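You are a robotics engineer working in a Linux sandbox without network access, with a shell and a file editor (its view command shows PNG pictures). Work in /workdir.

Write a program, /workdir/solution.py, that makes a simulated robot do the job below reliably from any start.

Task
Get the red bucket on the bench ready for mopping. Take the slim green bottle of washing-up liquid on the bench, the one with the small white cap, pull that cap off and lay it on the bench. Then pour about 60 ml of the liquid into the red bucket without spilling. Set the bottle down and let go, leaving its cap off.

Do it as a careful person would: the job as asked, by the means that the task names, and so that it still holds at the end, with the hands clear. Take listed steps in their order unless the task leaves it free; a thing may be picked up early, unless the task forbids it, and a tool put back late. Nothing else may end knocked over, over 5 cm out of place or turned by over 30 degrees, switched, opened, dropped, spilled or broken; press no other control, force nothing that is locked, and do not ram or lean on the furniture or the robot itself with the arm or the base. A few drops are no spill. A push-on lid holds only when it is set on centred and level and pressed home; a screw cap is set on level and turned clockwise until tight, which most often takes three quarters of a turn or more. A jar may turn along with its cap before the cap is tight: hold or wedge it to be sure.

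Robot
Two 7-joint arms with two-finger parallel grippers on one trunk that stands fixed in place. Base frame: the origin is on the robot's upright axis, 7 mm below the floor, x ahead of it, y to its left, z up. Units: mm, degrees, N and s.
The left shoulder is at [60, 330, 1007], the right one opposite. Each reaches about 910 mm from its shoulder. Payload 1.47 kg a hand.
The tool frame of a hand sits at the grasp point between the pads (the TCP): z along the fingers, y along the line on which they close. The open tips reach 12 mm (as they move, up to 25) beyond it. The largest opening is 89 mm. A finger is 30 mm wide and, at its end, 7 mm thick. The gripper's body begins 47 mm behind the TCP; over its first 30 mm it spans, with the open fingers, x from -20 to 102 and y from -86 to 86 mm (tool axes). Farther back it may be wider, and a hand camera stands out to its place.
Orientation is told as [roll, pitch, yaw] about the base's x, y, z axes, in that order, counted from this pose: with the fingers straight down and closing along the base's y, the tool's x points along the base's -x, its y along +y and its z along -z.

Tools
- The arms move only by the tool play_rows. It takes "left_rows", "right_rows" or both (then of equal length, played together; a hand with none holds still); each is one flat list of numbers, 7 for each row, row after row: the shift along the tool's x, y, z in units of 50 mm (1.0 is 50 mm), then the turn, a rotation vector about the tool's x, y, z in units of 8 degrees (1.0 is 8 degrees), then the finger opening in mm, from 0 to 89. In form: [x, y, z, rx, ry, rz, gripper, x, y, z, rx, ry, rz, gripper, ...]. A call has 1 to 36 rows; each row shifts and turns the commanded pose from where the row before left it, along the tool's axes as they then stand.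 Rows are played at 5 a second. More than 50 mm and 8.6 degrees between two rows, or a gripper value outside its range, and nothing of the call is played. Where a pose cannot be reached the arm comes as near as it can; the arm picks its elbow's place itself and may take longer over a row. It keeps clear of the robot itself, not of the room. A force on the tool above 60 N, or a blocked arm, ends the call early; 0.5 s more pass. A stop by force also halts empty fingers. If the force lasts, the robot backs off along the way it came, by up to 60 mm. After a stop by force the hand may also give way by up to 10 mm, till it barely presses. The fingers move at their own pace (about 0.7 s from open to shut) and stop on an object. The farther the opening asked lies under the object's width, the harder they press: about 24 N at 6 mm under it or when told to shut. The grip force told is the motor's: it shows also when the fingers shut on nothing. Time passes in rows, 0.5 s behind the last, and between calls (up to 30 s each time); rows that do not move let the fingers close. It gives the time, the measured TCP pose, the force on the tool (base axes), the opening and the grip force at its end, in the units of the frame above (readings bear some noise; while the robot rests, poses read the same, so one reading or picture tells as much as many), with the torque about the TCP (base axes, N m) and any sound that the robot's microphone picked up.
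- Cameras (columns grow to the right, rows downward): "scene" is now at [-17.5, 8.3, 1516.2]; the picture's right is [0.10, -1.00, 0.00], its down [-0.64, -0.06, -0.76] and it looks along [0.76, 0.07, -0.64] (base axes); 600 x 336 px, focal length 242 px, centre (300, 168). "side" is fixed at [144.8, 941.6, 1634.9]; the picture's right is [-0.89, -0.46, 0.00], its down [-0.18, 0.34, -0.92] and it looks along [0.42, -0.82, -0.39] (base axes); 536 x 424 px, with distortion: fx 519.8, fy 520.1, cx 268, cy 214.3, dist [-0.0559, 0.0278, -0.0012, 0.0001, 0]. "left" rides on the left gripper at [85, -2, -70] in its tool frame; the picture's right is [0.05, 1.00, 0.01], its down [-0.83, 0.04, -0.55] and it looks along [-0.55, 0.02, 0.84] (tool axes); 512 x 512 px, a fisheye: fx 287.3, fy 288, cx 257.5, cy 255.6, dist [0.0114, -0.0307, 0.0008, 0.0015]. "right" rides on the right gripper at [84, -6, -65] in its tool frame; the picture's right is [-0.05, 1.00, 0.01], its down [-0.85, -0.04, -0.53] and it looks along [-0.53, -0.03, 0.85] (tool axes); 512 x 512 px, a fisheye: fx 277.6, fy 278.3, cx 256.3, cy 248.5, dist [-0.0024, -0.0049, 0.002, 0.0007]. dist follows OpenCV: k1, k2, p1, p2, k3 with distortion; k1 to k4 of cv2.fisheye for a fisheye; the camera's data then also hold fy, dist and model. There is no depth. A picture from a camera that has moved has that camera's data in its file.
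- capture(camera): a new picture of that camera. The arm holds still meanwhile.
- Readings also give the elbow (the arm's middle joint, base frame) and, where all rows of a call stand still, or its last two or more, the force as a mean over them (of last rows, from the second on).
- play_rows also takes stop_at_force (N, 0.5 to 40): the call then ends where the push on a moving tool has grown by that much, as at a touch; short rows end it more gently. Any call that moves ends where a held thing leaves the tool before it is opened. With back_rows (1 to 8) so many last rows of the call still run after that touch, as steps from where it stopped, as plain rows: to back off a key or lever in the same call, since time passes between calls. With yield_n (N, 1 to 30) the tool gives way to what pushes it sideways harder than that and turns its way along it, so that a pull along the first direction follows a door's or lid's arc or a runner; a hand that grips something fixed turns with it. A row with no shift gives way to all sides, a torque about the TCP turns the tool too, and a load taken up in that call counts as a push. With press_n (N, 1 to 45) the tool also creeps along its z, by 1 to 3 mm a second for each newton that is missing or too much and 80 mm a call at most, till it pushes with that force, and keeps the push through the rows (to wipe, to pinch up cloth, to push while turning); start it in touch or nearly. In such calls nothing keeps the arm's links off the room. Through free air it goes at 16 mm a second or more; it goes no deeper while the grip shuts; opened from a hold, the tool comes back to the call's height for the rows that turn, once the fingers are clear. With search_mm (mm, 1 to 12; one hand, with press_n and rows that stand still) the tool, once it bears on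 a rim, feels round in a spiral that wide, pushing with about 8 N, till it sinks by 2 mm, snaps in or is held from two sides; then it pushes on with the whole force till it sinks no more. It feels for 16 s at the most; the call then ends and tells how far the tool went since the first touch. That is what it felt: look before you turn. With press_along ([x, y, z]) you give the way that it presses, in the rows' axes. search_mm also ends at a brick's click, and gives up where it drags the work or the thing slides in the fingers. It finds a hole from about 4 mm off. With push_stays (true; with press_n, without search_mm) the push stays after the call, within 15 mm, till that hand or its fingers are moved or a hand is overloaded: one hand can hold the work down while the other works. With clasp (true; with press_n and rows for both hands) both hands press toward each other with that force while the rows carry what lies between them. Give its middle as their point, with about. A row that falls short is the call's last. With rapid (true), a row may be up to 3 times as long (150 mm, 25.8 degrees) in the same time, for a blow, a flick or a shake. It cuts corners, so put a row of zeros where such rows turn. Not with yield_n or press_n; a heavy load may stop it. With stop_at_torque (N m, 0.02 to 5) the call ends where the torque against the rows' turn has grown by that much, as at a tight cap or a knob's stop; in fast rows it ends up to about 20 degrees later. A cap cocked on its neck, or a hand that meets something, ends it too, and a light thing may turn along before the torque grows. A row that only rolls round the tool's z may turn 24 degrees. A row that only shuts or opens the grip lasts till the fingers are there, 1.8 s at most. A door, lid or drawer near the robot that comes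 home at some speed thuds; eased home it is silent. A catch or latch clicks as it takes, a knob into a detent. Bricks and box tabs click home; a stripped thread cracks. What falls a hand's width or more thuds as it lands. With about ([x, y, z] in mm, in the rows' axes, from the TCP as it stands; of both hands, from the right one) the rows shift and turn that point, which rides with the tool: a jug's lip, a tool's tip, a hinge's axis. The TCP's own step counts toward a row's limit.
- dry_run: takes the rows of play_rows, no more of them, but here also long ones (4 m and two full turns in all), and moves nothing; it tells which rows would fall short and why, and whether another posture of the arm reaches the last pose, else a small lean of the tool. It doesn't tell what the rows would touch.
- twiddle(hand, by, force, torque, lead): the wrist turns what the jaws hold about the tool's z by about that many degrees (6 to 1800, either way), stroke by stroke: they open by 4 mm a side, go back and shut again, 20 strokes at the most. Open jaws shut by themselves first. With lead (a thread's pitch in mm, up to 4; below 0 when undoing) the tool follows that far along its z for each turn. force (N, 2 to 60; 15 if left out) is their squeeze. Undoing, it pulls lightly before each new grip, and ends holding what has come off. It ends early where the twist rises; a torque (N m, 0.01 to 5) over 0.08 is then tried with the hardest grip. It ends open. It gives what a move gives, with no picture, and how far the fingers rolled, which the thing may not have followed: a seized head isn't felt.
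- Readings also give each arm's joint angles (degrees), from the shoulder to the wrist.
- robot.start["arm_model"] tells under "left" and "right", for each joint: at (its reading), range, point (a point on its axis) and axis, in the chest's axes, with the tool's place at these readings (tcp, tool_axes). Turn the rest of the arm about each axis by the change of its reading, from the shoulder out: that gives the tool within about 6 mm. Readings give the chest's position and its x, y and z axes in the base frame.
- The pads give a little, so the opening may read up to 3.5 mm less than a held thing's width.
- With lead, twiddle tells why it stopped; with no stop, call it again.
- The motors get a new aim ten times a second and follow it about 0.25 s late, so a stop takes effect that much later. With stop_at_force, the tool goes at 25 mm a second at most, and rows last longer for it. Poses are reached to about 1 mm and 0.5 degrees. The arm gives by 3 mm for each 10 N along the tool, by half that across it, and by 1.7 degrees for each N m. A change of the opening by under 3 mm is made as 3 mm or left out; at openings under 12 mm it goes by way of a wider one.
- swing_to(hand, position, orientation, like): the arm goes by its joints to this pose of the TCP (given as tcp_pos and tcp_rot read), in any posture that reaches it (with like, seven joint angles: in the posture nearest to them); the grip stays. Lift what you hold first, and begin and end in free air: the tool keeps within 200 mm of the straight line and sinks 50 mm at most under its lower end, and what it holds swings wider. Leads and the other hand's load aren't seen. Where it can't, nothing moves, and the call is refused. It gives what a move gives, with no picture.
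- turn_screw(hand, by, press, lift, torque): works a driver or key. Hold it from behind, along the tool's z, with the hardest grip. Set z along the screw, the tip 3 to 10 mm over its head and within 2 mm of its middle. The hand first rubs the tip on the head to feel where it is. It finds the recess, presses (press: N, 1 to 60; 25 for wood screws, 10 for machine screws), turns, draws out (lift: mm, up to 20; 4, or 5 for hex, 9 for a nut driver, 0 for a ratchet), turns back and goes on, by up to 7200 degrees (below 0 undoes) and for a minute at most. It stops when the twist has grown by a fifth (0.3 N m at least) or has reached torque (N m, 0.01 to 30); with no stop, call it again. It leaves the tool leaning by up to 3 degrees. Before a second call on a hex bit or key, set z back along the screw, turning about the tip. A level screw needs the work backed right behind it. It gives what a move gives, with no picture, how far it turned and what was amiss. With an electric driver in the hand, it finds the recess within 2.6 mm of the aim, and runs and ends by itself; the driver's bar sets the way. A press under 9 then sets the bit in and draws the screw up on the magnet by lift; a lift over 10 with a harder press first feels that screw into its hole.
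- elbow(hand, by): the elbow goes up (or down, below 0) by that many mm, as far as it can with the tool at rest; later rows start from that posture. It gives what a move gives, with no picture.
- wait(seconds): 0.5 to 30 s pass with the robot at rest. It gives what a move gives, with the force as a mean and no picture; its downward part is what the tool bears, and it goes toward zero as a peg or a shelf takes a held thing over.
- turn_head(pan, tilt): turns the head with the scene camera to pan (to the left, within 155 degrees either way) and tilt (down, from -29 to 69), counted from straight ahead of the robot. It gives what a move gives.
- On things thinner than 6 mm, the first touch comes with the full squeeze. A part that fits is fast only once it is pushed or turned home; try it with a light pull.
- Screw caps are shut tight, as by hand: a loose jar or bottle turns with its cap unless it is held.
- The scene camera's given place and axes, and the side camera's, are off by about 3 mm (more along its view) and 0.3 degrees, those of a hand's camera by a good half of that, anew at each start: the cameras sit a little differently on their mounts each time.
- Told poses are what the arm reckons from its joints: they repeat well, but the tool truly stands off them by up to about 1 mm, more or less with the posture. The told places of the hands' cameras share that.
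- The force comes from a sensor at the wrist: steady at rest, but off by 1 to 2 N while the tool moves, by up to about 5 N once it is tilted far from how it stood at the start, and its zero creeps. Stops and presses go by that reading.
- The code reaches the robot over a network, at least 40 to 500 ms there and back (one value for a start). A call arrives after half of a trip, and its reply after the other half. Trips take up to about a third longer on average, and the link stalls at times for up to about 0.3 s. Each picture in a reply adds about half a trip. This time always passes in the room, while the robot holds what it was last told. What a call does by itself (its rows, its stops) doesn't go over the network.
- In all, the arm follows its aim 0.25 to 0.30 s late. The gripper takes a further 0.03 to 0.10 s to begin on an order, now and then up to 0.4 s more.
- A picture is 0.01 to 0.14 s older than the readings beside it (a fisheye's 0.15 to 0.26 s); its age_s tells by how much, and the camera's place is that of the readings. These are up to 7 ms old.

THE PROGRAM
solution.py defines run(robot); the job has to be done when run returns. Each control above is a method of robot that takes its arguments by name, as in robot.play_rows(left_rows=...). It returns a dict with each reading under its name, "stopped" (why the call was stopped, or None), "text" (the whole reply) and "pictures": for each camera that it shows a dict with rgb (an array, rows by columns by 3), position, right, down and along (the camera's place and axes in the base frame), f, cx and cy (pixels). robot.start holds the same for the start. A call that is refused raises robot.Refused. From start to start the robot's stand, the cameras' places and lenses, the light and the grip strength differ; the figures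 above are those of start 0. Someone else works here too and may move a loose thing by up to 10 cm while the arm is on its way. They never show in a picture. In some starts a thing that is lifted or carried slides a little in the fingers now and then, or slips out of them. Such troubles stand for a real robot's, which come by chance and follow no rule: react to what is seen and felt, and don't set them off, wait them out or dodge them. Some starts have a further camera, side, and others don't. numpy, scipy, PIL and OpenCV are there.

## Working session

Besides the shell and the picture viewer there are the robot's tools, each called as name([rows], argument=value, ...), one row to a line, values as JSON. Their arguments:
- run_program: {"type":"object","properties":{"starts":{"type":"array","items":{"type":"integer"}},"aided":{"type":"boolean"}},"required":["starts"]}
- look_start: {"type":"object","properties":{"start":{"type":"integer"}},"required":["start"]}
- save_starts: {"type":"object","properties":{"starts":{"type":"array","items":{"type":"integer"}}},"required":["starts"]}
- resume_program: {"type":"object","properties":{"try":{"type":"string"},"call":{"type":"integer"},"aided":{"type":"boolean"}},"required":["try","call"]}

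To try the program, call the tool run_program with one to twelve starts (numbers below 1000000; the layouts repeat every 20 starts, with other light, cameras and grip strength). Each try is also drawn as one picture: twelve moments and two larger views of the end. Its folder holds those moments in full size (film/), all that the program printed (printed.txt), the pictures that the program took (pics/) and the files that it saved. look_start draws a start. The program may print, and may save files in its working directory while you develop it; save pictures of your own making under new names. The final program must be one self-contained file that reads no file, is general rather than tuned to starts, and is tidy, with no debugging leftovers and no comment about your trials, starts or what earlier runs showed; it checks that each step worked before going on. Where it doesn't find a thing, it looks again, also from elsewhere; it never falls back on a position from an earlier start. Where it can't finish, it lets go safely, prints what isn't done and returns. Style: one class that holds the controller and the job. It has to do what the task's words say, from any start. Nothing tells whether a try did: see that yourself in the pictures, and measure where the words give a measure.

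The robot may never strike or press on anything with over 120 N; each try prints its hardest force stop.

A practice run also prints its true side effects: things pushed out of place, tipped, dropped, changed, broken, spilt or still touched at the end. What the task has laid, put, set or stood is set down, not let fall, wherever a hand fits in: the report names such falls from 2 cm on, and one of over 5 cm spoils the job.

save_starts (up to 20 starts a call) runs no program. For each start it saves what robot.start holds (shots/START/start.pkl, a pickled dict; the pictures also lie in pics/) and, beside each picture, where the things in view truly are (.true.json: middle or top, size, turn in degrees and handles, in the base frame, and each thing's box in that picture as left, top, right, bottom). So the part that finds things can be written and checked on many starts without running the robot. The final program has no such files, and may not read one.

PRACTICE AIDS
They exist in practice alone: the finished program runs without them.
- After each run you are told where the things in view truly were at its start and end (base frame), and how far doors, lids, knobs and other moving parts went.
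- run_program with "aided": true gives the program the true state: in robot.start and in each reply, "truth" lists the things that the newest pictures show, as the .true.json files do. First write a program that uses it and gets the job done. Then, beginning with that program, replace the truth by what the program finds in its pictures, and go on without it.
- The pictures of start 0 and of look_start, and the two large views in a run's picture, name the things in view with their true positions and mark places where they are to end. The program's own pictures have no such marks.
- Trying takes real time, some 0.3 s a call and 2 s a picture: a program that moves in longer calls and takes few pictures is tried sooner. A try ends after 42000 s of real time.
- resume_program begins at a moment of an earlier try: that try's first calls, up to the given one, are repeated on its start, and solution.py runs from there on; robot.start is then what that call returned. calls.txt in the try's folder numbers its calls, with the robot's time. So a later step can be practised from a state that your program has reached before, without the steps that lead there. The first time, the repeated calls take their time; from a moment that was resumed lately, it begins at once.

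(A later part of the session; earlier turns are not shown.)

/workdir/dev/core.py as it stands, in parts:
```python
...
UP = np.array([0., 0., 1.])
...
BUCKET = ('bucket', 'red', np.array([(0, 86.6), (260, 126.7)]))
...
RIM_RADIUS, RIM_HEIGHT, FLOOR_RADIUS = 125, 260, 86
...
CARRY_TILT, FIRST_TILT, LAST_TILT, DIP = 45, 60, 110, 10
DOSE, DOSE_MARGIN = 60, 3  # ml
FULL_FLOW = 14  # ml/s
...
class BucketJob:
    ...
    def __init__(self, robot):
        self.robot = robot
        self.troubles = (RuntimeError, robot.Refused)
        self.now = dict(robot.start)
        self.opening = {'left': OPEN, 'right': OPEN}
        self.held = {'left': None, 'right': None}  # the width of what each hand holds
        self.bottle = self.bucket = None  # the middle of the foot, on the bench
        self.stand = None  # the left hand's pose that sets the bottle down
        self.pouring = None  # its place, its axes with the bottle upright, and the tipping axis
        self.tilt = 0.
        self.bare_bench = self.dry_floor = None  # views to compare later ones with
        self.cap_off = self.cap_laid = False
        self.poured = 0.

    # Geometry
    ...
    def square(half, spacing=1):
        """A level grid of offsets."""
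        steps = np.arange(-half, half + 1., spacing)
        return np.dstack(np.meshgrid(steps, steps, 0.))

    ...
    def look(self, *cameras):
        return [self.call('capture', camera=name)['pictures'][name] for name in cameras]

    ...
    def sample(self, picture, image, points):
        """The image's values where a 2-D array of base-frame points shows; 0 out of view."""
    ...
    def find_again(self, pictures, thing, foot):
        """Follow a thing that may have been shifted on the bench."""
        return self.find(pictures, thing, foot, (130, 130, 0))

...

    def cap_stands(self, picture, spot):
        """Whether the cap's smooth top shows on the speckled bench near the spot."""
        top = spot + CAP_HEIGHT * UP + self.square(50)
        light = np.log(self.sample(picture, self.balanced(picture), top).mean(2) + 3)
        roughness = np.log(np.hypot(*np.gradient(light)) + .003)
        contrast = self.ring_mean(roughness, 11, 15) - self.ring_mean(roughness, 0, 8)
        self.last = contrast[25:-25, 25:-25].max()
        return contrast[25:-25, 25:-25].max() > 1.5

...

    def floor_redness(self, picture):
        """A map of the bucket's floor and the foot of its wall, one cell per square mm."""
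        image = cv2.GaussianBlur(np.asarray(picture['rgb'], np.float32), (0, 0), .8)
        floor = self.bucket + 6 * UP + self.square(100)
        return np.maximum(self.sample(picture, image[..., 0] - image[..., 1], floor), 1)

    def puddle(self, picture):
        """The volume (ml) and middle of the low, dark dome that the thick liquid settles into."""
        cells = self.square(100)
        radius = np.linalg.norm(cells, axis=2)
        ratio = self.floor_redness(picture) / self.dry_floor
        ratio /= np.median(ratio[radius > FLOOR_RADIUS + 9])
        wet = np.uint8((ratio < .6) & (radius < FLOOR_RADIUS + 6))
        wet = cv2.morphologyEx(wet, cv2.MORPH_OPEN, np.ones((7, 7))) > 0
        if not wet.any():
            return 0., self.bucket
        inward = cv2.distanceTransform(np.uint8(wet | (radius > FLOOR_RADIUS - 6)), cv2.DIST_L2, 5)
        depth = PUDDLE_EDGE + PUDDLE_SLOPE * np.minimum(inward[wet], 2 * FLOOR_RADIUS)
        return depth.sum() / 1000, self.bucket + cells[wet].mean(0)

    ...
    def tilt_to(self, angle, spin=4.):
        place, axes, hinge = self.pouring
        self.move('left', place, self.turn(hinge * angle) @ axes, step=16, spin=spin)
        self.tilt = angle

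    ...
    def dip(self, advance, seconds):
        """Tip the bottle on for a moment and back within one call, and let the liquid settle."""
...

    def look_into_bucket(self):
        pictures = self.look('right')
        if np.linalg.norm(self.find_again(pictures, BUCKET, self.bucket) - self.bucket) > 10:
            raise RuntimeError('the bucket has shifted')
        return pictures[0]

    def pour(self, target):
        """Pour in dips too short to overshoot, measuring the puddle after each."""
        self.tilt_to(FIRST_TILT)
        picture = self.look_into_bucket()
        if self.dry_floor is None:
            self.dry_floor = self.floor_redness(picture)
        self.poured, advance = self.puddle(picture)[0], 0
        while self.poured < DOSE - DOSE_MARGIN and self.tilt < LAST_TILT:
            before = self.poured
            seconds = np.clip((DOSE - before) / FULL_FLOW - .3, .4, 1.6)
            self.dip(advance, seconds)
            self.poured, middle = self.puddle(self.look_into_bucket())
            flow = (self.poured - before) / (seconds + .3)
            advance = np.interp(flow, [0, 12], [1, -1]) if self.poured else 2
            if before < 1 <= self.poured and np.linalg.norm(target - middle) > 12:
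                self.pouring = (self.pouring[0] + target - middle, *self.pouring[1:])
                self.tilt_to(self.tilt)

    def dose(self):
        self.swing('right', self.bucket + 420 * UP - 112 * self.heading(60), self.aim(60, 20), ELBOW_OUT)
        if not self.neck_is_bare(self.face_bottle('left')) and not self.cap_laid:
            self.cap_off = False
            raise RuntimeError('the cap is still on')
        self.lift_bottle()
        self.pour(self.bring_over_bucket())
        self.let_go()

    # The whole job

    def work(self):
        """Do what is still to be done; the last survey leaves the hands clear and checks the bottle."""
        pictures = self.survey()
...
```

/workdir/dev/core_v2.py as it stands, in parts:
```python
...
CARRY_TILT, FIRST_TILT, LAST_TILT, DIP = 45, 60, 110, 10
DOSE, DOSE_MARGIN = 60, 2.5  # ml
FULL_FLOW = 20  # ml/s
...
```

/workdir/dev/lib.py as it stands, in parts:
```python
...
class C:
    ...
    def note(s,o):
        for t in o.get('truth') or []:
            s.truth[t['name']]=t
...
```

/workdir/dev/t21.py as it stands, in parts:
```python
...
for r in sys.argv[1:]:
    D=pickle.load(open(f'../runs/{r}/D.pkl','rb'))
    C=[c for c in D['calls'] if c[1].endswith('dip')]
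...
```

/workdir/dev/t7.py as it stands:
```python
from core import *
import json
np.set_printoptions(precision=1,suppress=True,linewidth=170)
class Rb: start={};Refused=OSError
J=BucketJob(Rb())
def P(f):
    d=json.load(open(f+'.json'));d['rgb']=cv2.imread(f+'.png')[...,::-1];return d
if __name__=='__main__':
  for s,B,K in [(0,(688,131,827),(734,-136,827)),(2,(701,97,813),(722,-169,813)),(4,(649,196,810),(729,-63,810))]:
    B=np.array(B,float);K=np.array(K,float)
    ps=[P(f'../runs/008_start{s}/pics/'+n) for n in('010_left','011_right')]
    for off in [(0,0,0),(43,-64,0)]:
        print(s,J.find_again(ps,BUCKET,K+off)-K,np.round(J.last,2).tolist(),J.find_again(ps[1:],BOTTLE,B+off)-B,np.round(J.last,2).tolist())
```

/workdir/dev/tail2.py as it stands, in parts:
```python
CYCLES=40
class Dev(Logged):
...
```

View /tmp/m.png

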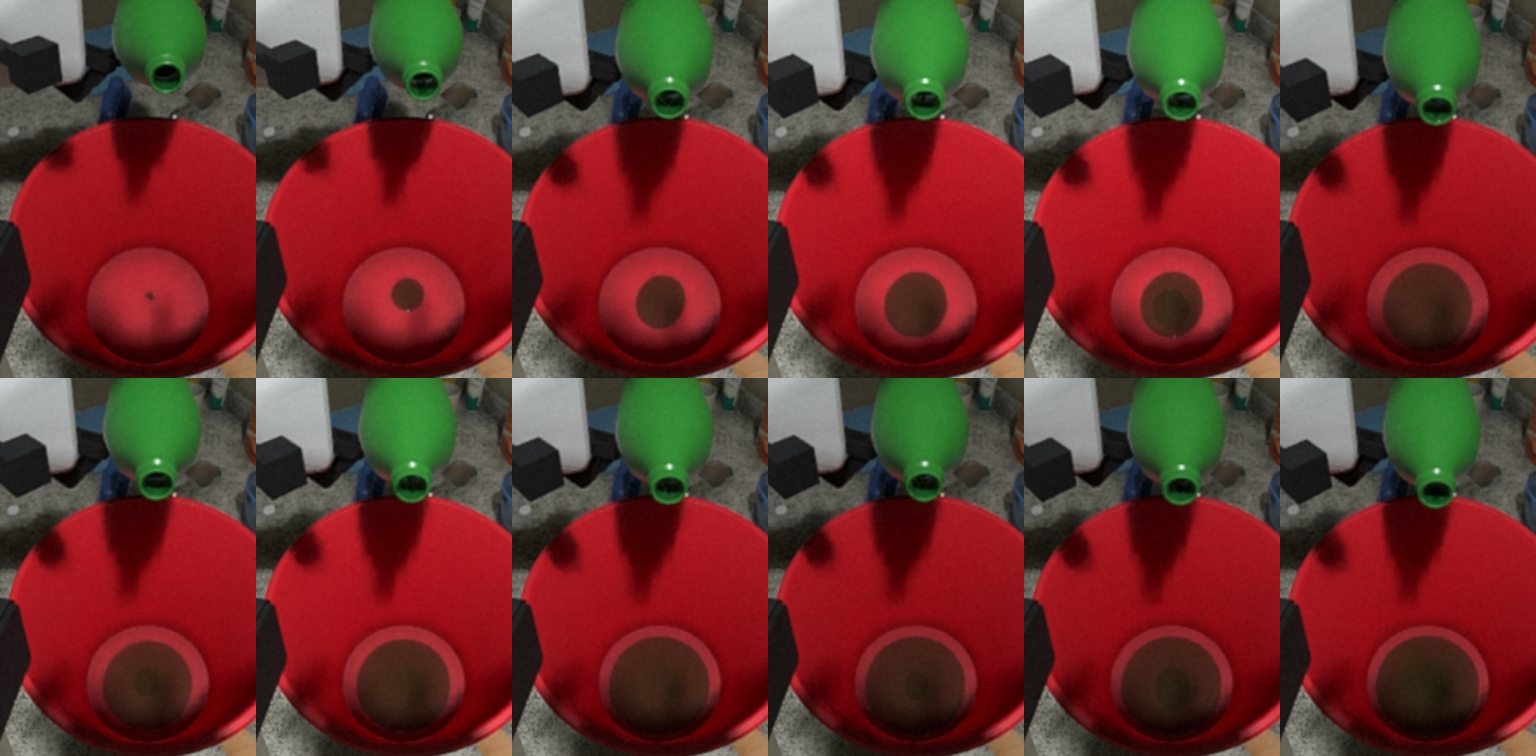

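```bash
cd /workdir/dev; cat > t22.py <<'E'
from t7 import *
import pickle,sys
rows=[]
for r in sys.argv[1:]:
    D=pickle.load(open(f'../runs/{r}/D.pkl','rb'));J.bucket=D['K'];ps=[p[3] for p in D['pics']]
    dry=J.floor_redness(ps[0]);J.dry_floor=dry;ims=[]
    for p in ps[-9:]:
        q=cv2.GaussianBlur(J.floor_redness(p),(0,0),2)/cv2.GaussianBlur(dry,(0,0),2)
        im=cv2.applyColorMap(np.uint8((q/.5).clip(0,1)*255),cv2.COLORMAP_TURBO)[15:-15,15:-15].copy()
        cv2.putText(im,'%.0f'%J.puddle(p)[0],(2,14),0,.5,(255,255,255));ims.append(im)
    rows.append(np.hstack(ims))
cv2.imwrite('/tmp/m.png',np.vstack(rows))
E
python3 t22.py 015_start28 015_start35 015_start38 015_start26 014_start11 014_start7
```

```text
(no output)
```

View /tmp/m.png

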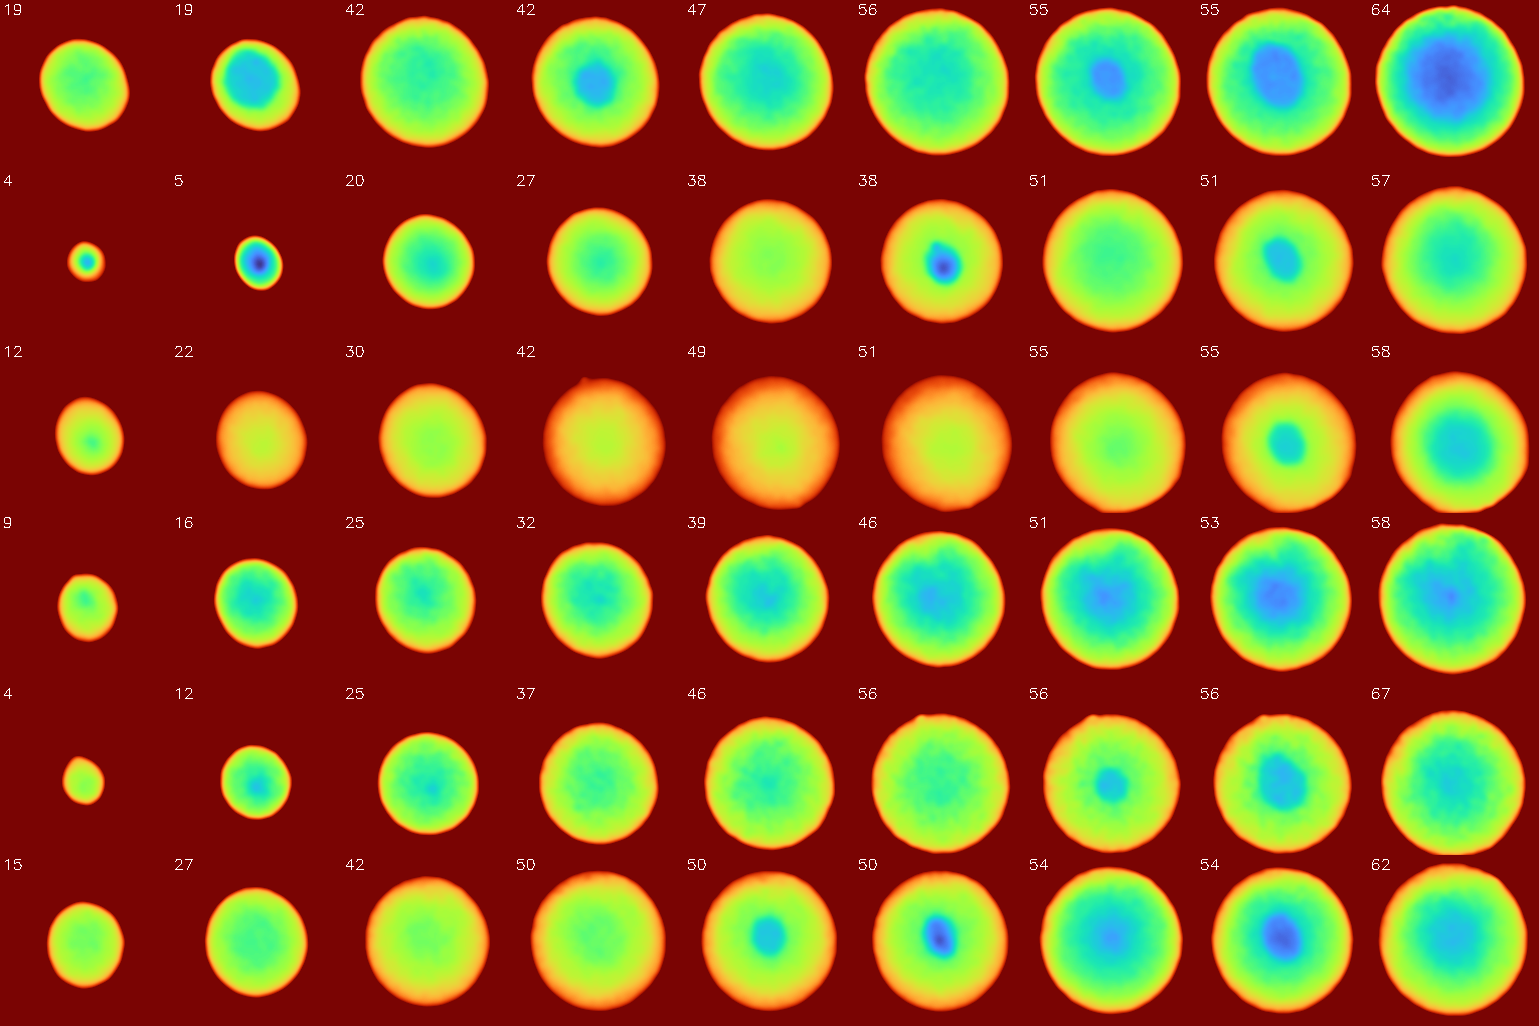

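```bash
cd /workdir/dev; cat ../runs/01[0]*/printed.txt ../runs/009*/printed.txt | cut -c1-250; cat > t23.py <<'E'
from t7 import *
import pickle,sys,glob,re
np.set_printoptions(precision=1,suppress=True,linewidth=200)
def feats(p):
    radius=np.linalg.norm(J.square(100),axis=2)
    ratio=J.floor_redness(p)/J.dry_floor;ratio/=np.median(ratio[radius>95])
    wet=cv2.morphologyEx(np.uint8((ratio<.6)&(radius<92)),cv2.MORPH_OPEN,np.ones((7,7)))>0
    d=cv2.distanceTransform(np.uint8(wet|(radius>80)),cv2.DIST_L2,5).clip(0,172)
    d0=cv2.distanceTransform(np.uint8(wet),cv2.DIST_L2,5)
    band=(d0>5)&(d0<10)
    if not band.any():return [0,0,0,0,0]
    qe=np.median(ratio[band])
    return [wet.sum()/1e3,d[wet].sum()/1e3,np.log(qe/ratio[d0>5]).sum()/1e3,qe*100,d0.sum()/1e3]
X=[];W=[];S=[]
for r in sorted(glob.glob('../runs/*/printed.txt')):
    m=re.search(r'weighed (\S+)',open(r).read())
    if not m:continue
    D=pickle.load(open(r.replace('printed.txt','D.pkl'),'rb'));J.bucket=D['K'] if 'K' in D else D['state']['bucket'];ps=[p[3] for p in D['pics']]
    J.dry_floor=J.floor_redness(ps[0]);F=np.array([feats(p) for p in ps[-10:]])
    print(r[8:-12],m.group(1),np.round(F[-1],2).tolist());X.append(F[-1]);W.append(float(m.group(1)));S.append((r[8:-12],F))
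pickle.dump((np.array(X),np.array(W),S),open('/tmp/X.pkl','wb'))
X=np.array(X);W=np.array(W)
for c in([0,1],[0,2],[0,1,2],[0,4,2]):
    k=np.linalg.lstsq(X[:,c],W,rcond=None)[0];print(c,np.round(k,3).tolist(),X[:,c]@k-W)
for n,F in S:print(n,F[:,:2]@[1.9,.052],F[:,[0,4,2]]@k)
E
python3 t23.py
```

```text
W 3.521+-0.026 88:1.1 90:16.1 90:29.6 91:38.8 91:46.8 92:50.5 92:55.1 92:57.4 70:57.3 W 2.959+-0.024 weighed 57.3 g
W 3.474+-0.014 88:1.0 90:13.5 91:27.4 91:38.3 92:45.8 92:50.4 92:55.2 92:58.5 70:58.5 W 2.970+-0.016 weighed 51.4 g
Trouble: the left hand lost its hold.
W 1.918+-0.382 90:6.9 91:22.7 92:33.0 92:43.4 93:51.7 92:51.5 94:55.9 94:60.6 70:60.3 W 2.679+-0.124 weighed -77.6 g
W 3.169+-0.244 92:2.1 94:13.5 95:27.0 95:37.8 96:44.4 96:47.6 97:52.0 98:54.0 99:53.9 101:53.9 103:57.9 70:67.7 W 2.464+-0.196 weighed 71.9 g
(95, 0.41) (93, 0.24) (97, 0.23)
(81, 0.02) (97, 0.42) (102, 0.36)
Trouble: the right arm fell short of its aim.
(89, 0.05) (95, 0.23) (91, 0.12) (93, 0.22) (94, 0.06) (95, 0.14)
(80, 0.11) (85, 0.14) (97, 0.31) (95, 0.24)
010_start0 57.3 [15.07, 442.96, 4.25, 35.05, 348.3]
010_start12 51.4 [15.4, 453.14, 3.4, 37.7, 359.08]
010_start13 -77.6 [15.86, 513.31, 3.52, 34.88, 375.01]
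010_start3 71.9 [17.8, 859.56, 7.18, 15.75, 434.23]
015_start26 59.5 [18.09, 457.49, 6.12, 31.57, 457.49]
015_start28 63.4 [18.26, 558.49, 8.91, 29.32, 464.17]
015_start29 59.0 [18.56, 477.11, 4.29, 35.16, 476.05]
015_start34 56.5 [17.14, 487.42, 3.88, 34.67, 422.84]
015_start35 63.3 [17.74, 449.23, 4.96, 33.93, 444.13]
015_start38 59.7 [16.41, 519.53, 5.39, 37.86, 395.98]
[0, 1] [2.715, 0.002] [-15.4  -8.6 121.7 -21.8  -9.4 -12.7  -7.6  -8.9 -14.2 -14. ]
[0, 2] [-0.102, 9.373] [-19.  -21.1 109.   -6.4  -4.   18.3 -20.7 -21.9 -18.6 -10.8]
[0, 1, 2] [1.15, -0.06, 11.298] [-18.6 -22.5 104.8 -22.1   2.9  24.7 -17.9 -22.3 -13.9 -11.2]
[0, 4, 2] [-13.973, 0.588, 7.517] [-31.3 -30.  102.8 -11.6   2.5  21.2  -6.4 -18.4 -12.9 -15.8]
010_start0 [ 0.   0.6 10.8 21.6 29.5 38.  42.6 48.7 51.6 51.7] [  0.   -3.3 -25.7 -25.5 -16.9  -3.9   8.3  17.   26.3  26. ]
010_start12 [ 0.   0.6  8.8 19.7 29.1 36.6 42.3 48.2 52.7 52.8] [  0.   -3.2 -24.7 -25.8 -17.2  -6.5   4.4  13.2  21.4  21.4]
010_start13 [ 0.   4.2 15.8 24.5 34.5 44.7 44.6 50.2 57.2 56.8] [  0.  -15.3 -26.7 -19.9  -9.8   4.4   6.3  18.   25.9  25.2]
010_start3 [20.9 33.1 41.4 45.6 51.9 54.8 54.7 54.8 61.  78.5] [-24.8 -13.6  -4.3   7.4  13.5  27.8  34.3  34.7  82.8  60.3]
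015_start26 [ 2.   9.3 16.4 25.2 32.  39.2 46.4 50.5 53.1 58.2] [ -9.2 -23.5 -24.  -17.7  -6.4   9.4  28.9  41.4  52.5  62. ]
015_start28 [11.6 19.4 19.3 42.2 42.1 47.2 55.6 55.4 55.3 63.7] [-26.1 -24.9 -16.9   9.8  14.1  26.3  44.9  46.9  52.5  84.6]
015_start29 [ 9.4 16.6 24.2 31.9 39.6 46.7 50.  53.  56.9 60.1] [-24.7 -27.1 -22.3 -13.5  -0.7  15.4  24.2  33.3  42.1  52.6]
015_start34 [ 1.2  4.  13.7 21.  32.5 39.2 44.8 49.1 53.4 57.9] [ -6.3 -14.4 -27.3 -24.4 -12.   -1.3  11.6  23.1  30.2  38.1]
015_start35 [ 1.3  3.7  5.5 19.8 27.5 38.2 38.1 51.5 51.4 57.1] [ -6.4 -13.2 -15.1 -22.6 -15.7  -2.1   4.1  30.4  33.9  50.4]
015_start38 [ 4.  11.9 21.6 29.5 42.4 48.5 51.4 54.7 54.7 58.2] [-15.4 -25.8 -25.9 -17.2   3.8  11.4  16.   23.   26.8  43.9]
```

```bash
cd /workdir/dev; python3 - <<'E'
import pickle,numpy as np
np.set_printoptions(precision=1,suppress=True,linewidth=200)
X,W,S=pickle.load(open('/tmp/X.pkl','rb'));m=[0,1,4,5,6,7,8,9];X=X[m];W=W[m]
for c in([0,1],[0,2],[0,1,2],[0,4,2]):
    k=np.linalg.lstsq(X[:,c],W,rcond=None)[0];print(c,np.round(k,3).tolist(),X[:,c]@k-W)
for k in([1.9,.052,0,0,0],[1.9,0,2.5,0,.03],[1.9,0,4,0,.015],[1.9,.025,2.5,0,0]):
    print(k,X@k-W)
    for n,F in S:print('   ',n,F@k)
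E
```

```text
[0, 1] [2.339, 0.039] [-4.8  2.3  0.6  1.1  3.   2.6 -4.3 -1.1]
[0, 2] [3.245, 0.614] [-5.8  0.7  3.   1.3  3.9  1.5 -2.7 -3.1]
[0, 1, 2] [2.36, 0.036, 0.231] [-4.9  1.9  0.9  1.7  2.8  2.3 -4.2 -1.2]
[0, 4, 2] [7.105, -0.163, 1.145] [-2.   3.5  1.6  1.   0.3  0.9 -3.9 -1.4]
[1.9, 0.052, 0, 0, 0] [-5.6  1.4 -1.3  0.3  1.1  1.4 -6.2 -1.5]
    010_start0 [ 0.   0.6 10.8 21.6 29.5 38.  42.6 48.7 51.6 51.7]
    010_start12 [ 0.   0.6  8.8 19.7 29.1 36.6 42.3 48.2 52.7 52.8]
    010_start13 [ 0.   4.2 15.8 24.5 34.5 44.7 44.6 50.2 57.2 56.8]
    010_start3 [20.9 33.1 41.4 45.6 51.9 54.8 54.7 54.8 61.  78.5]
    015_start26 [ 2.   9.3 16.4 25.2 32.  39.2 46.4 50.5 53.1 58.2]
    015_start28 [11.6 19.4 19.3 42.2 42.1 47.2 55.6 55.4 55.3 63.7]
    015_start29 [ 9.4 16.6 24.2 31.9 39.6 46.7 50.  53.  56.9 60.1]
    015_start34 [ 1.2  4.  13.7 21.  32.5 39.2 44.8 49.1 53.4 57.9]
    015_start35 [ 1.3  3.7  5.5 19.8 27.5 38.2 38.1 51.5 51.4 57.1]
    015_start38 [ 4.  11.9 21.6 29.5 42.4 48.5 51.4 54.7 54.7 58.2]
[1.9, 0, 2.5, 0, 0.03] [-7.6 -2.9  3.9  7.5  1.3 -1.5 -3.9 -3.2]
    010_start0 [ 0.   0.6 10.6 21.1 29.  36.7 42.  46.2 49.8 49.7]
    010_start12 [ 0.   0.5  8.4 19.5 28.7 35.5 40.7 45.1 48.6 48.5]
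    010_start13 [ 0.   4.3 15.9 25.  33.4 41.1 41.6 46.8 50.5 50.2]
    010_start3 [19.6 30.1 36.6 41.8 45.5 50.9 53.  53.2 70.3 64.8]
    015_start26 [ 1.9  9.5 17.2 26.2 33.8 42.  50.5 55.5 59.6 63.4]
    015_start28 [11.5 19.6 22.2 43.1 44.5 49.9 57.3 58.  59.9 70.9]
    015_start29 [ 9.1 16.3 23.9 31.3 38.9 46.1 49.7 53.2 56.5 60.3]
    015_start34 [ 1.2  4.3 13.4 21.  32.1 38.4 44.3 49.1 51.9 55. ]
    015_start35 [ 1.2  4.1  6.6 20.6 28.2 37.8 39.8 52.  53.2 59.4]
    015_start38 [ 4.1 11.9 21.  28.9 40.9 44.5 46.6 49.3 50.6 56.5]
[1.9, 0, 4, 0, 0.015] [-6.4 -3.1  6.2 13.9  0.6 -2.1 -3.1 -1. ]
    010_start0 [ 0.   0.5 10.4 20.6 28.4 36.2 42.5 46.5 51.  50.9]
    010_start12 [ 0.   0.5  8.1 19.2 28.2 34.9 40.5 44.7 48.3 48.3]
    010_start13 [ 0.   4.4 15.7 25.  32.9 40.4 41.3 47.1 50.2 49.9]
    010_start3 [19.5 30.8 37.5 44.1 47.5 55.  58.5 58.8 83.7 69.1]
    015_start26 [ 1.9  9.5 17.5 26.5 34.6 43.1 52.4 57.8 62.7 65.7]
    015_start28 [11.4 19.5 23.8 43.  45.4 50.9 57.7 58.8 61.9 77.3]
    015_start29 [ 8.9 15.9 23.5 30.6 37.9 45.2 48.9 52.6 55.6 59.6]
    015_start34 [ 1.2  4.4 13.2 20.8 31.5 37.4 43.4 48.5 51.3 54.4]
    015_start35 [ 1.2  4.3  7.2 20.8 28.3 37.  40.4 51.7 53.6 60.2]
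    015_start38 [ 4.1 11.8 20.4 28.2 40.1 43.3 45.4 48.5 50.5 58.7]
[1.9, 0.025, 2.5, 0, 0] [-7.  -2.3  1.6  7.5 -1.1 -2.  -6.  -2. ]
    010_start0 [ 0.   0.6 10.3 20.4 28.  36.  41.7 46.5 50.4 50.3]
    010_start12 [ 0.   0.5  8.2 18.9 27.8 34.6 40.3 45.1 49.1 49.1]
    010_start13 [ 0.   4.3 15.4 24.2 32.7 41.2 41.7 47.5 52.1 51.8]
    010_start3 [19.7 31.5 38.8 44.5 49.2 55.  57.1 57.3 75.4 73.3]
    015_start26 [ 1.9  9.3 16.7 25.4 32.7 40.6 48.8 53.6 57.5 61.1]
    015_start28 [11.2 19.  21.7 41.5 43.  48.1 55.2 55.9 57.8 70.9]
    015_start29 [ 8.9 15.8 23.2 30.3 37.4 44.4 47.8 51.1 54.3 57.9]
    015_start34 [ 1.2  4.2 13.1 20.4 31.  37.  42.7 47.3 50.7 54.5]
    015_start35 [ 1.2  4.   6.5 20.  27.3 36.4 38.5 50.1 51.3 57.3]
    015_start38 [ 4.  11.6 20.3 27.9 39.9 44.3 46.7 49.9 51.2 57.7]
```

```bash
cd /workdir/dev; python3 - <<'E'
s=open('core.py').read()
s=s.replace("DOSE, DOSE_MARGIN = 60, 3","DOSE, DOSE_MARGIN = 60, 2")
s=s.replace('''    def puddle(self, picture):
        """The volume (ml) and middle of the low, dark dome that the thick liquid settles into."""
''','''    def puddle(self, ratio, shade):
        """The volume (ml) and middle of the low dome of liquid that darkens a map to this shade."""
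''')
s=s.replace("""        ratio = self.floor_redness(picture) / self.dry_floor
        ratio /= np.median(ratio[radius > FLOOR_RADIUS + 9])
        wet = np.uint8((ratio < .6) & (radius < FLOOR_RADIUS + 6))
""","""        wet = np.uint8((ratio < shade * np.median(ratio[radius > FLOOR_RADIUS + 9])) & (radius < FLOOR_RADIUS + 6))
""")
a=s.index("    def floor_redness");b=s.index("    def puddle");s=s[:a]+s[b:]
a=s.index("    def look_into_bucket");b=s.index("    def dose")
s=s[:a]+'''    def look_into_bucket(self):
        """A map of how red the bucket's floor and the foot of its wall are, one cell per square mm."""
        picture, = self.look('right')
        if np.linalg.norm(self.find_again([picture], BUCKET, self.bucket) - self.bucket) > 10:
            raise RuntimeError('the bucket has shifted')
        image = cv2.GaussianBlur(np.asarray(picture['rgb'], np.float32), (0, 0), .8)
        floor = self.bucket + 6 * UP + self.square(100)
        return np.maximum(self.sample(picture, image[..., 0] - image[..., 1], floor), 1)

    def measure(self):
        """Add up the puddle and any fresh heap on it that has not spread yet; returns its middle."""
        floor = self.look_into_bucket()
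        if self.dry_floor is None:
            self.dry_floor = floor
        spread, middle = self.puddle(floor / self.dry_floor, .6)
        if not 1 < spread < self.spread + .7:
            self.spread, self.spread_floor = spread, floor
        self.poured = spread + self.puddle(floor / self.spread_floor, .88)[0]
        return middle

    def pour(self, target):
        """Pour in dips too short to overshoot, measuring after each."""
        self.tilt_to(FIRST_TILT)
        self.spread = advance = 0
        self.measure()
        while self.poured < DOSE - DOSE_MARGIN and self.tilt < LAST_TILT:
            before = self.poured
            seconds = np.clip((DOSE - before) / FULL_FLOW - .3, .4, 1.6)
            self.dip(advance, seconds)
            middle = self.measure()
            flow = (self.poured - before) / (seconds + .3)
            advance = np.interp(flow, [0, 12], [1, -1]) if self.poured else 2.5
            if before < 1 <= self.poured and np.linalg.norm(target - middle) > 12:
                self.pouring = (self.pouring[0] + target - middle, *self.pouring[1:])
                self.tilt_to(self.tilt)

'''+s[b:]
s=s.replace("self.bare_bench = self.dry_floor = None","self.bare_bench = self.dry_floor = self.spread_floor = None")
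s=s.replace("        self.poured = 0.\n","        self.poured = self.spread = 0.  # ml in the bucket, and those of them that have spread\n")
open('core.py','w').write(s)
t=open('tail2.py').read()
a=t.index("    def puddle");b=t.index("    def cap_stands")
t=t[:a]+'''    def measure(s):
        m=super().measure()
        if s.poured:s.note.append('%.0f:%.1f'%(s.tilt+DIP,s.poured));s.p('   puddle',s.poured,s.spread,m-s.bucket)
        return m
'''+t[b:]
t=t.replace('CYCLES=40','CYCLES=0')
open('tail2.py','w').write(t)
E
cat > t24.py <<'E'
from t7 import *
import pickle,glob
J.find_again=lambda p,t,f:f
for r in sorted(glob.glob('../runs/01[45]*/D.pkl')):
    D=pickle.load(open(r,'rb'));J.bucket=D['K'];J.dry_floor=None;J.spread=0;v=[]
    for p in D['pics']:
        J.look=lambda c:[p[3]];J.measure();v.append(J.poured)
    print(r[8:-6],np.array(v)[-13:])
E
python3 t24.py; cat core.py log.py tail2.py > ../solution.py
```

```text
014_start11 [ 0.   0.   0.   0.   4.5 11.7 24.6 37.2 45.8 56.3 57.4 60.8 67.1]
014_start16 [ 0.   0.   0.   0.   0.   2.8 12.7 26.1 37.  45.7 49.5 52.1 58.8]
014_start3 [ 0.   0.   0.   0.   0.   2.2 10.2 18.8 35.4 43.9 54.3 55.4 60.6]
014_start7 [ 0.   0.   0.   4.3 15.1 26.9 42.  50.5 52.7 52.9 54.3 57.8 62.1]
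015_start26 [ 0.   0.   0.   2.   9.3 16.4 25.2 32.  39.2 46.4 50.5 53.1 58.2]
015_start28 [ 0.   0.   4.3 11.6 19.4 25.6 42.2 45.5 47.2 55.6 58.2 62.  63.7]
015_start29 [ 0.   0.   3.4  9.4 16.6 24.2 31.9 39.6 46.7 50.  53.  56.9 60.1]
015_start34 [ 0.   0.   0.   1.2  4.  13.7 21.  32.5 39.2 44.8 49.1 53.4 57.9]
015_start35 [ 0.   0.   0.1  1.3  3.7  5.5 19.8 27.5 38.2 41.  51.5 54.3 57.1]
015_start38 [ 0.   0.   0.   4.  11.9 21.6 29.5 42.4 48.5 51.4 54.7 57.7 58.2]
```

run_program(starts=[101,102,103,104,105,107,110,112,113,117,119,120])

```text
start 101: the program ran to its end; ended at 234 s after 109 calls; force stops 0; side effects: none; picture: runs/016_start101/film.png
truly, at the start (base frame, mm): washing-up liquid middle [680.0, 109.0, 918.0], turned 7.0 degrees; bucket middle [698.0, -188.0, 941.0], turned -2.0 degrees
truly, at the end (base frame, mm): washing-up liquid middle [678.0, 109.0, 918.0], turned 6.0 degrees; bucket middle [698.0, -188.0, 941.0], turned -2.0 degrees; red bucket bail middle [701.0, -87.0, 953.0], turned to -0.0 degrees (shut 0.0, open 264.0); washing-up liquid cap middle [655.0, 270.0, 818.0], turned 8.0 degrees
truly, parts that move: red bucket bail turns from 0 (shut) to 264 (open) degrees: -0 at the start, -0 to -0 on the way, -0 at the end; top bench drawer slides from 0 (shut) to 475 (open) mm: 0 at the start, 0 to 0 on the way, 0 at the end; second bench drawer slides from 0 (shut) to 475 (open) mm: 0 at the start, 0 to 0 on the way, 0 at the end; spray bottle trigger turns from 0 (shut) to 20 (open) degrees: -0 at the start, -0 to -0 on the way, -0 at the end
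Poured about 60 ml.
cap 3.42 92:5.0 93:13.6 93:20.1 93:29.2 94:38.7 94:45.3 94:52.0 94:56.1 94:60.4

start 102: the program ran to its end; ended at 226 s after 112 calls; force stops 0; side effects: none; picture: runs/016_start102/film.png
truly, at the start (base frame, mm): washing-up liquid middle [701.0, 97.0, 921.0], turned 1.0 degrees; bucket middle [722.0, -169.0, 943.0], turned 9.0 degrees
truly, at the end (base frame, mm): washing-up liquid middle [700.0, 93.0, 921.0], turned 1.0 degrees; bucket middle [722.0, -169.0, 943.0], turned 9.0 degrees; red bucket bail middle [705.0, -70.0, 956.0], turned to -0.0 degrees (shut 0.0, open 264.0); washing-up liquid cap middle [677.0, 258.0, 821.0], turned -1.0 degrees
truly, parts that move: red bucket bail turns from 0 (shut) to 264 (open) degrees: -0 at the start, -0 to -0 on the way, -0 at the end; top bench drawer slides from 0 (shut) to 475 (open) mm: 0 at the start, 0 to 0 on the way, 0 at the end; second bench drawer slides from 0 (shut) to 475 (open) mm: 0 at the start, 0 to 0 on the way, 0 at the end; spray bottle trigger turns from 0 (shut) to 20 (open) degrees: -0 at the start, -0 to -0 on the way, -0 at the end
Poured about 62 ml.
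cap 3.38 88:0.8 89:3.3 90:12.1 90:17.3 90:25.8 91:31.7 91:42.3 91:50.8 91:55.2 91:57.4 91:57.4 93:62.2

start 103: the program ran to its end; ended at 214 s after 108 calls; force stops 0; side effects: none; picture: runs/016_start103/film.png
truly, at the start (base frame, mm): washing-up liquid middle [675.0, 213.0, 930.0], turned -8.0 degrees; bucket middle [754.0, -32.0, 952.0], turned 15.0 degrees
truly, at the end (base frame, mm): washing-up liquid middle [675.0, 213.0, 930.0], turned -8.0 degrees; bucket middle [754.0, -32.0, 952.0], turned 15.0 degrees; red bucket bail middle [727.0, 65.0, 965.0], turned to -0.0 degrees (shut 0.0, open 264.0); washing-up liquid cap middle [646.0, 374.0, 830.0], turned -7.0 degrees
truly, parts that move: red bucket bail turns from 0 (shut) to 264 (open) degrees: -0 at the start, -0 to -0 on the way, -0 at the end; top bench drawer slides from 0 (shut) to 475 (open) mm: 0 at the start, 0 to 0 on the way, 0 at the end; second bench drawer slides from 0 (shut) to 475 (open) mm: 0 at the start, 0 to 0 on the way, 0 at the end; spray bottle trigger turns from 0 (shut) to 20 (open) degrees: -0 at the start, -0 to -0 on the way, -0 at the end
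Poured about 59 ml.
cap 3.45 88:1.7 88:8.8 89:15.8 89:23.3 89:33.9 89:42.0 90:49.9 90:52.7 90:55.8 90:59.1

start 104: the program ran to its end; ended at 247 s after 114 calls; force stops 0; side effects: none; picture: runs/016_start104/film.png
truly, at the start (base frame, mm): washing-up liquid middle [649.0, 196.0, 918.0], turned 6.0 degrees; bucket middle [729.0, -64.0, 940.0], turned 24.0 degrees
truly, at the end (base frame, mm): washing-up liquid middle [649.0, 197.0, 918.0], turned 7.0 degrees; bucket middle [729.0, -64.0, 940.0], turned 24.0 degrees; red bucket bail middle [689.0, 29.0, 953.0], turned to -0.0 degrees (shut 0.0, open 264.0); washing-up liquid cap middle [623.0, 359.0, 818.0], turned 5.0 degrees
truly, parts that move: red bucket bail turns from 0 (shut) to 264 (open) degrees: -0 at the start, -0 to -0 on the way, -0 at the end; top bench drawer slides from 0 (shut) to 475 (open) mm: 0 at the start, 0 to 0 on the way, 0 at the end; second bench drawer slides from 0 (shut) to 475 (open) mm: 0 at the start, 0 to 0 on the way, 0 at the end; spray bottle trigger turns from 0 (shut) to 20 (open) degrees: -0 at the start, -0 to -0 on the way, -0 at the end
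Poured about 59 ml.
cap 3.59 90:0.7 91:3.6 92:9.8 93:18.1 92:26.1 93:34.3 93:44.3 93:47.6 94:51.3 94:55.7 94:59.3

start 105: the program ran to its end; ended at 225 s after 106 calls; force stops 0; side effects: none; picture: runs/016_start105/film.png
truly, at the start (base frame, mm): washing-up liquid middle [741.0, 144.0, 937.0], turned -4.0 degrees; bucket middle [777.0, -100.0, 959.0], turned 11.0 degrees
truly, at the end (base frame, mm): washing-up liquid middle [743.0, 144.0, 937.0], turned 5.0 degrees; bucket middle [777.0, -100.0, 959.0], turned 11.0 degrees; red bucket bail middle [758.0, 0.0, 972.0], turned to -0.0 degrees (shut 0.0, open 264.0); washing-up liquid cap middle [710.0, 307.0, 837.0], turned 1.0 degrees
truly, parts that move: red bucket bail turns from 0 (shut) to 264 (open) degrees: -0 at the start, -0 to -0 on the way, -0 at the end; top bench drawer slides from 0 (shut) to 475 (open) mm: 0 at the start, 0 to 0 on the way, 0 at the end; second bench drawer slides from 0 (shut) to 475 (open) mm: 0 at the start, 0 to 0 on the way, 0 at the end; spray bottle trigger turns from 0 (shut) to 20 (open) degrees: -0 at the start, -0 to -0 on the way, -0 at the end
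Poured about 61 ml.
cap 2.75 90:6.0 91:13.0 91:22.6 91:32.4 91:40.1 92:47.4 92:52.0 92:60.9

start 107: the program ran to its end; ended at 106 s after 81 calls; force stops 0; side effects: dish liquid is still touched; picture: runs/016_start107/film.png
truly, at the start (base frame, mm): washing-up liquid middle [691.0, 159.0, 922.0], turned 10.0 degrees; bucket middle [726.0, -84.0, 944.0], turned 6.0 degrees; washing-up liquid cap middle [691.0, 159.0, 1025.0], turned 10.0 degrees
truly, at the end (base frame, mm): washing-up liquid middle [692.0, 159.0, 922.0], turned 7.0 degrees; bucket middle [726.0, -84.0, 944.0], turned 6.0 degrees; red bucket bail middle [715.0, 17.0, 957.0], turned to -0.0 degrees (shut 0.0, open 264.0); scrubbing brush middle [824.0, 267.0, 856.0], turned 96.0 degrees; open washing powder sachet middle [844.0, 122.0, 822.0]; washing-up liquid cap middle [666.0, 323.0, 822.0], turned 4.0 degrees; rubber basin plug middle [930.0, 56.0, 829.0], turned 1.0 degrees; powder scoop middle [979.0, 263.0, 829.0], turned 108.0 degrees; top bench drawer middle [757.0, -90.0, 700.0], slid to 0.0 (shut 0.0, open 475.0); washing powder tub middle [1053.0, 47.0, 862.0], turned 11.0 degrees; cleaning cloth middle [935.0, 486.0, 817.0], its own corners [[827.0, 357.0, 823.0], [1064.0, 377.0, 817.0], [1044.0, 615.0, 817.0], [805.0, 595.0, 817.0]], 100% lying open; sponge middle [903.0, -192.0, 830.0]; wooden spoon middle [750.0, -309.0, 822.0], turned 116.0 degrees; second bench drawer middle [757.0, -90.0, 574.0], slid to 0.0 (shut 0.0, open 475.0)
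truly, parts that move: red bucket bail turns from 0 (shut) to 264 (open) degrees: -0 at the start, -0 to -0 on the way, -0 at the end; top bench drawer slides from 0 (shut) to 475 (open) mm: 0 at the start, 0 to 0 on the way, 0 at the end; second bench drawer slides from 0 (shut) to 475 (open) mm: 0 at the start, 0 to 0 on the way, 0 at the end
Trouble: the bottle has not come up with the hand
Trouble: nothing was felt under the left hand
Trouble: nothing was felt under the left hand
Trouble: nothing was felt under the left hand
Not done: the dose is not about 60 ml.
Not done: the bottle was not seen standing with the hands clear.
Poured about 0 ml.
cap 3.23

start 110: the program ran to its end; ended at 265 s after 108 calls; force stops 0; side effects: none; picture: runs/016_start110/film.png
truly, at the start (base frame, mm): washing-up liquid middle [712.0, 124.0, 921.0], turned -7.0 degrees; bucket middle [769.0, -119.0, 943.0], turned 5.0 degrees
truly, at the end (base frame, mm): washing-up liquid middle [710.0, 125.0, 921.0], turned -16.0 degrees; bucket middle [769.0, -119.0, 943.0], turned 5.0 degrees; red bucket bail middle [760.0, -18.0, 956.0], turned to -0.0 degrees (shut 0.0, open 264.0)
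truly, parts that move: red bucket bail turns from 0 (shut) to 264 (open) degrees: -0 at the start, -0 to -0 on the way, -0 at the end; top bench drawer slides from 0 (shut) to 475 (open) mm: 0 at the start, 0 to 0 on the way, 0 at the end; second bench drawer slides from 0 (shut) to 475 (open) mm: 0 at the start, 0 to 0 on the way, 0 at the end; spray bottle trigger turns from 0 (shut) to 20 (open) degrees: -0 at the start, -0 to -0 on the way, -0 at the end
Trouble: the left hand lost its hold
Not done: the cap was not seen standing on the bench.
Poured about 59 ml.
90:4.8 91:15.1 90:22.1 91:31.7 91:39.6 91:43.8 92:54.0 92:56.2 92:59.5

start 112: the program ran to its end; ended at 232 s after 113 calls; force stops 0; side effects: none; picture: runs/016_start112/film.png
truly, at the start (base frame, mm): washing-up liquid middle [708.0, 143.0, 921.0], turned 17.0 degrees; bucket middle [738.0, -105.0, 943.0], turned 17.0 degrees
truly, at the end (base frame, mm): washing-up liquid middle [705.0, 142.0, 921.0], turned 16.0 degrees; bucket middle [738.0, -105.0, 943.0], turned 17.0 degrees; red bucket bail middle [709.0, -8.0, 956.0], turned to -0.0 degrees (shut 0.0, open 264.0); washing-up liquid cap middle [683.0, 310.0, 821.0], turned 18.0 degrees
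truly, parts that move: red bucket bail turns from 0 (shut) to 264 (open) degrees: -0 at the start, -0 to -0 on the way, -0 at the end; top bench drawer slides from 0 (shut) to 475 (open) mm: 0 at the start, 0 to 0 on the way, 0 at the end; second bench drawer slides from 0 (shut) to 475 (open) mm: 0 at the start, 0 to 0 on the way, 0 at the end; spray bottle trigger turns from 0 (shut) to 20 (open) degrees: -0 at the start, -0 to -0 on the way, -0 at the end
Poured about 60 ml.
cap 2.99 90:2.2 91:7.0 92:15.0 92:22.1 92:33.3 92:42.5 93:45.9 93:50.5 93:53.7 94:56.9 94:59.7

start 113: the program ran to its end; ended at 229 s after 112 calls; force stops 0; side effects: none; picture: runs/016_start113/film.png
truly, at the start (base frame, mm): washing-up liquid middle [690.0, 50.0, 920.0], turned -12.0 degrees; bucket middle [697.0, -218.0, 942.0], turned 6.0 degrees
truly, at the end (base frame, mm): washing-up liquid middle [689.0, 52.0, 920.0], turned -19.0 degrees; bucket middle [697.0, -218.0, 942.0], turned 6.0 degrees; red bucket bail middle [687.0, -117.0, 955.0], turned to -0.0 degrees (shut 0.0, open 264.0); washing-up liquid cap middle [665.0, 213.0, 820.0], turned -9.0 degrees
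truly, parts that move: red bucket bail turns from 0 (shut) to 264 (open) degrees: -0 at the start, -0 to -0 on the way, -0 at the end; top bench drawer slides from 0 (shut) to 475 (open) mm: 0 at the start, 0 to 0 on the way, 0 at the end; second bench drawer slides from 0 (shut) to 475 (open) mm: 0 at the start, 0 to 0 on the way, 0 at the end
Poured about 59 ml.
cap 3.30 90:2.3 91:8.9 91:16.1 92:23.2 92:31.5 92:39.2 92:45.1 93:50.3 93:53.3 93:56.3 94:59.3

start 117: the program ran to its end; ended at 103 s after 62 calls; force stops 0; side effects: dish liquid is still touched; picture: runs/016_start117/film.png
truly, at the start (base frame, mm): washing-up liquid middle [676.0, 124.0, 933.0], turned 13.0 degrees; bucket middle [712.0, -175.0, 955.0], turned -16.0 degrees
truly, at the end (base frame, mm): washing-up liquid middle [677.0, 126.0, 933.0], turned 9.0 degrees; bucket middle [712.0, -175.0, 955.0], turned -16.0 degrees; red bucket bail middle [739.0, -77.0, 968.0], turned to -0.0 degrees (shut 0.0, open 264.0); washing-up liquid cap middle [649.0, 283.0, 833.0], turned 15.0 degrees; scrubbing brush middle [859.0, 194.0, 867.0], turned 86.0 degrees; open washing powder sachet middle [840.0, 53.0, 833.0]; rubber basin plug middle [927.0, -12.0, 840.0], turned 1.0 degrees; powder scoop middle [1018.0, 212.0, 840.0], turned 133.0 degrees; top bench drawer middle [755.0, -160.0, 711.0], slid to 0.0 (shut 0.0, open 475.0); cleaning cloth middle [928.0, 417.0, 828.0], its own corners [[821.0, 287.0, 834.0], [1058.0, 309.0, 828.0], [1036.0, 547.0, 828.0], [797.0, 525.0, 828.0]], 100% lying open; washing powder tub middle [1079.0, 28.0, 872.0], turned 27.0 degrees
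truly, parts that move: red bucket bail turns from 0 (shut) to 264 (open) degrees: -0 at the start, -0 to -0 on the way, -0 at the end; top bench drawer slides from 0 (shut) to 475 (open) mm: 0 at the start, 0 to 0 on the way, 0 at the end; second bench drawer slides from 0 (shut) to 475 (open) mm: 0 at the start, 0 to 0 on the way, 0 at the end
Trouble: the bottle has slid too far in the fingers
Trouble: the left arm fell short of its aim
Trouble: the left arm fell short of its aim
Trouble: the left arm was stopped: stopped in row 1 (left hand): the arm was blocked; the commanded pose is now the measured one
Not done: the dose is not about 60 ml.
Not done: the bottle was not seen standing with the hands clear.
Poured about 0 ml.
cap 2.79

start 119: the program ran to its end; ended at 262 s after 112 calls; force stops 0; side effects: none; picture: runs/016_start119/film.png
truly, at the start (base frame, mm): washing-up liquid middle [691.0, 143.0, 923.0], turned 13.0 degrees; bucket middle [708.0, -127.0, 945.0], turned -16.0 degrees; washing-up liquid cap middle [691.0, 143.0, 1026.0], turned 13.0 degrees
truly, at the end (base frame, mm): washing-up liquid middle [687.0, 144.0, 923.0], turned 6.0 degrees; bucket middle [708.0, -127.0, 945.0], turned -16.0 degrees; red bucket bail middle [736.0, -30.0, 958.0], turned to -0.0 degrees (shut 0.0, open 264.0); washing-up liquid cap middle [665.0, 304.0, 823.0], turned 22.0 degrees
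truly, parts that move: red bucket bail turns from 0 (shut) to 264 (open) degrees: -0 at the start, -0 to -0 on the way, -0 at the end; top bench drawer slides from 0 (shut) to 475 (open) mm: 0 at the start, 0 to 0 on the way, 0 at the end; second bench drawer slides from 0 (shut) to 475 (open) mm: 0 at the start, 0 to 0 on the way, 0 at the end
Poured about 65 ml.
cap 2.70 88:0.4 89:3.9 89:11.8 90:17.5 90:27.8 90:40.1 90:46.9 90:49.7 91:52.3 91:54.1 92:56.5 92:65.4

start 120: the program ran to its end; ended at 227 s after 112 calls; force stops 0; side effects: none; picture: runs/016_start120/film.png
truly, at the start (base frame, mm): washing-up liquid middle [688.0, 131.0, 935.0], turned 5.0 degrees; bucket middle [734.0, -137.0, 957.0], turned 16.0 degrees
truly, at the end (base frame, mm): washing-up liquid middle [695.0, 129.0, 935.0], turned 4.0 degrees; bucket middle [734.0, -137.0, 957.0], turned 16.0 degrees; red bucket bail middle [707.0, -40.0, 970.0], turned to -0.0 degrees (shut 0.0, open 264.0); washing-up liquid cap middle [663.0, 293.0, 835.0], turned 3.0 degrees
truly, parts that move: red bucket bail turns from 0 (shut) to 264 (open) degrees: -0 at the start, -0 to -0 on the way, -0 at the end; top bench drawer slides from 0 (shut) to 475 (open) mm: 0 at the start, 0 to 0 on the way, 0 at the end; second bench drawer slides from 0 (shut) to 475 (open) mm: 0 at the start, 0 to 0 on the way, 0 at the end
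Not done: the dose is not about 60 ml.
Poured about 70 ml.
cap 2.95 90:2.6 91:6.1 92:12.8 92:24.8 92:34.3 92:42.8 92:46.3 93:52.0 93:53.7 94:57.7 94:70.2
```

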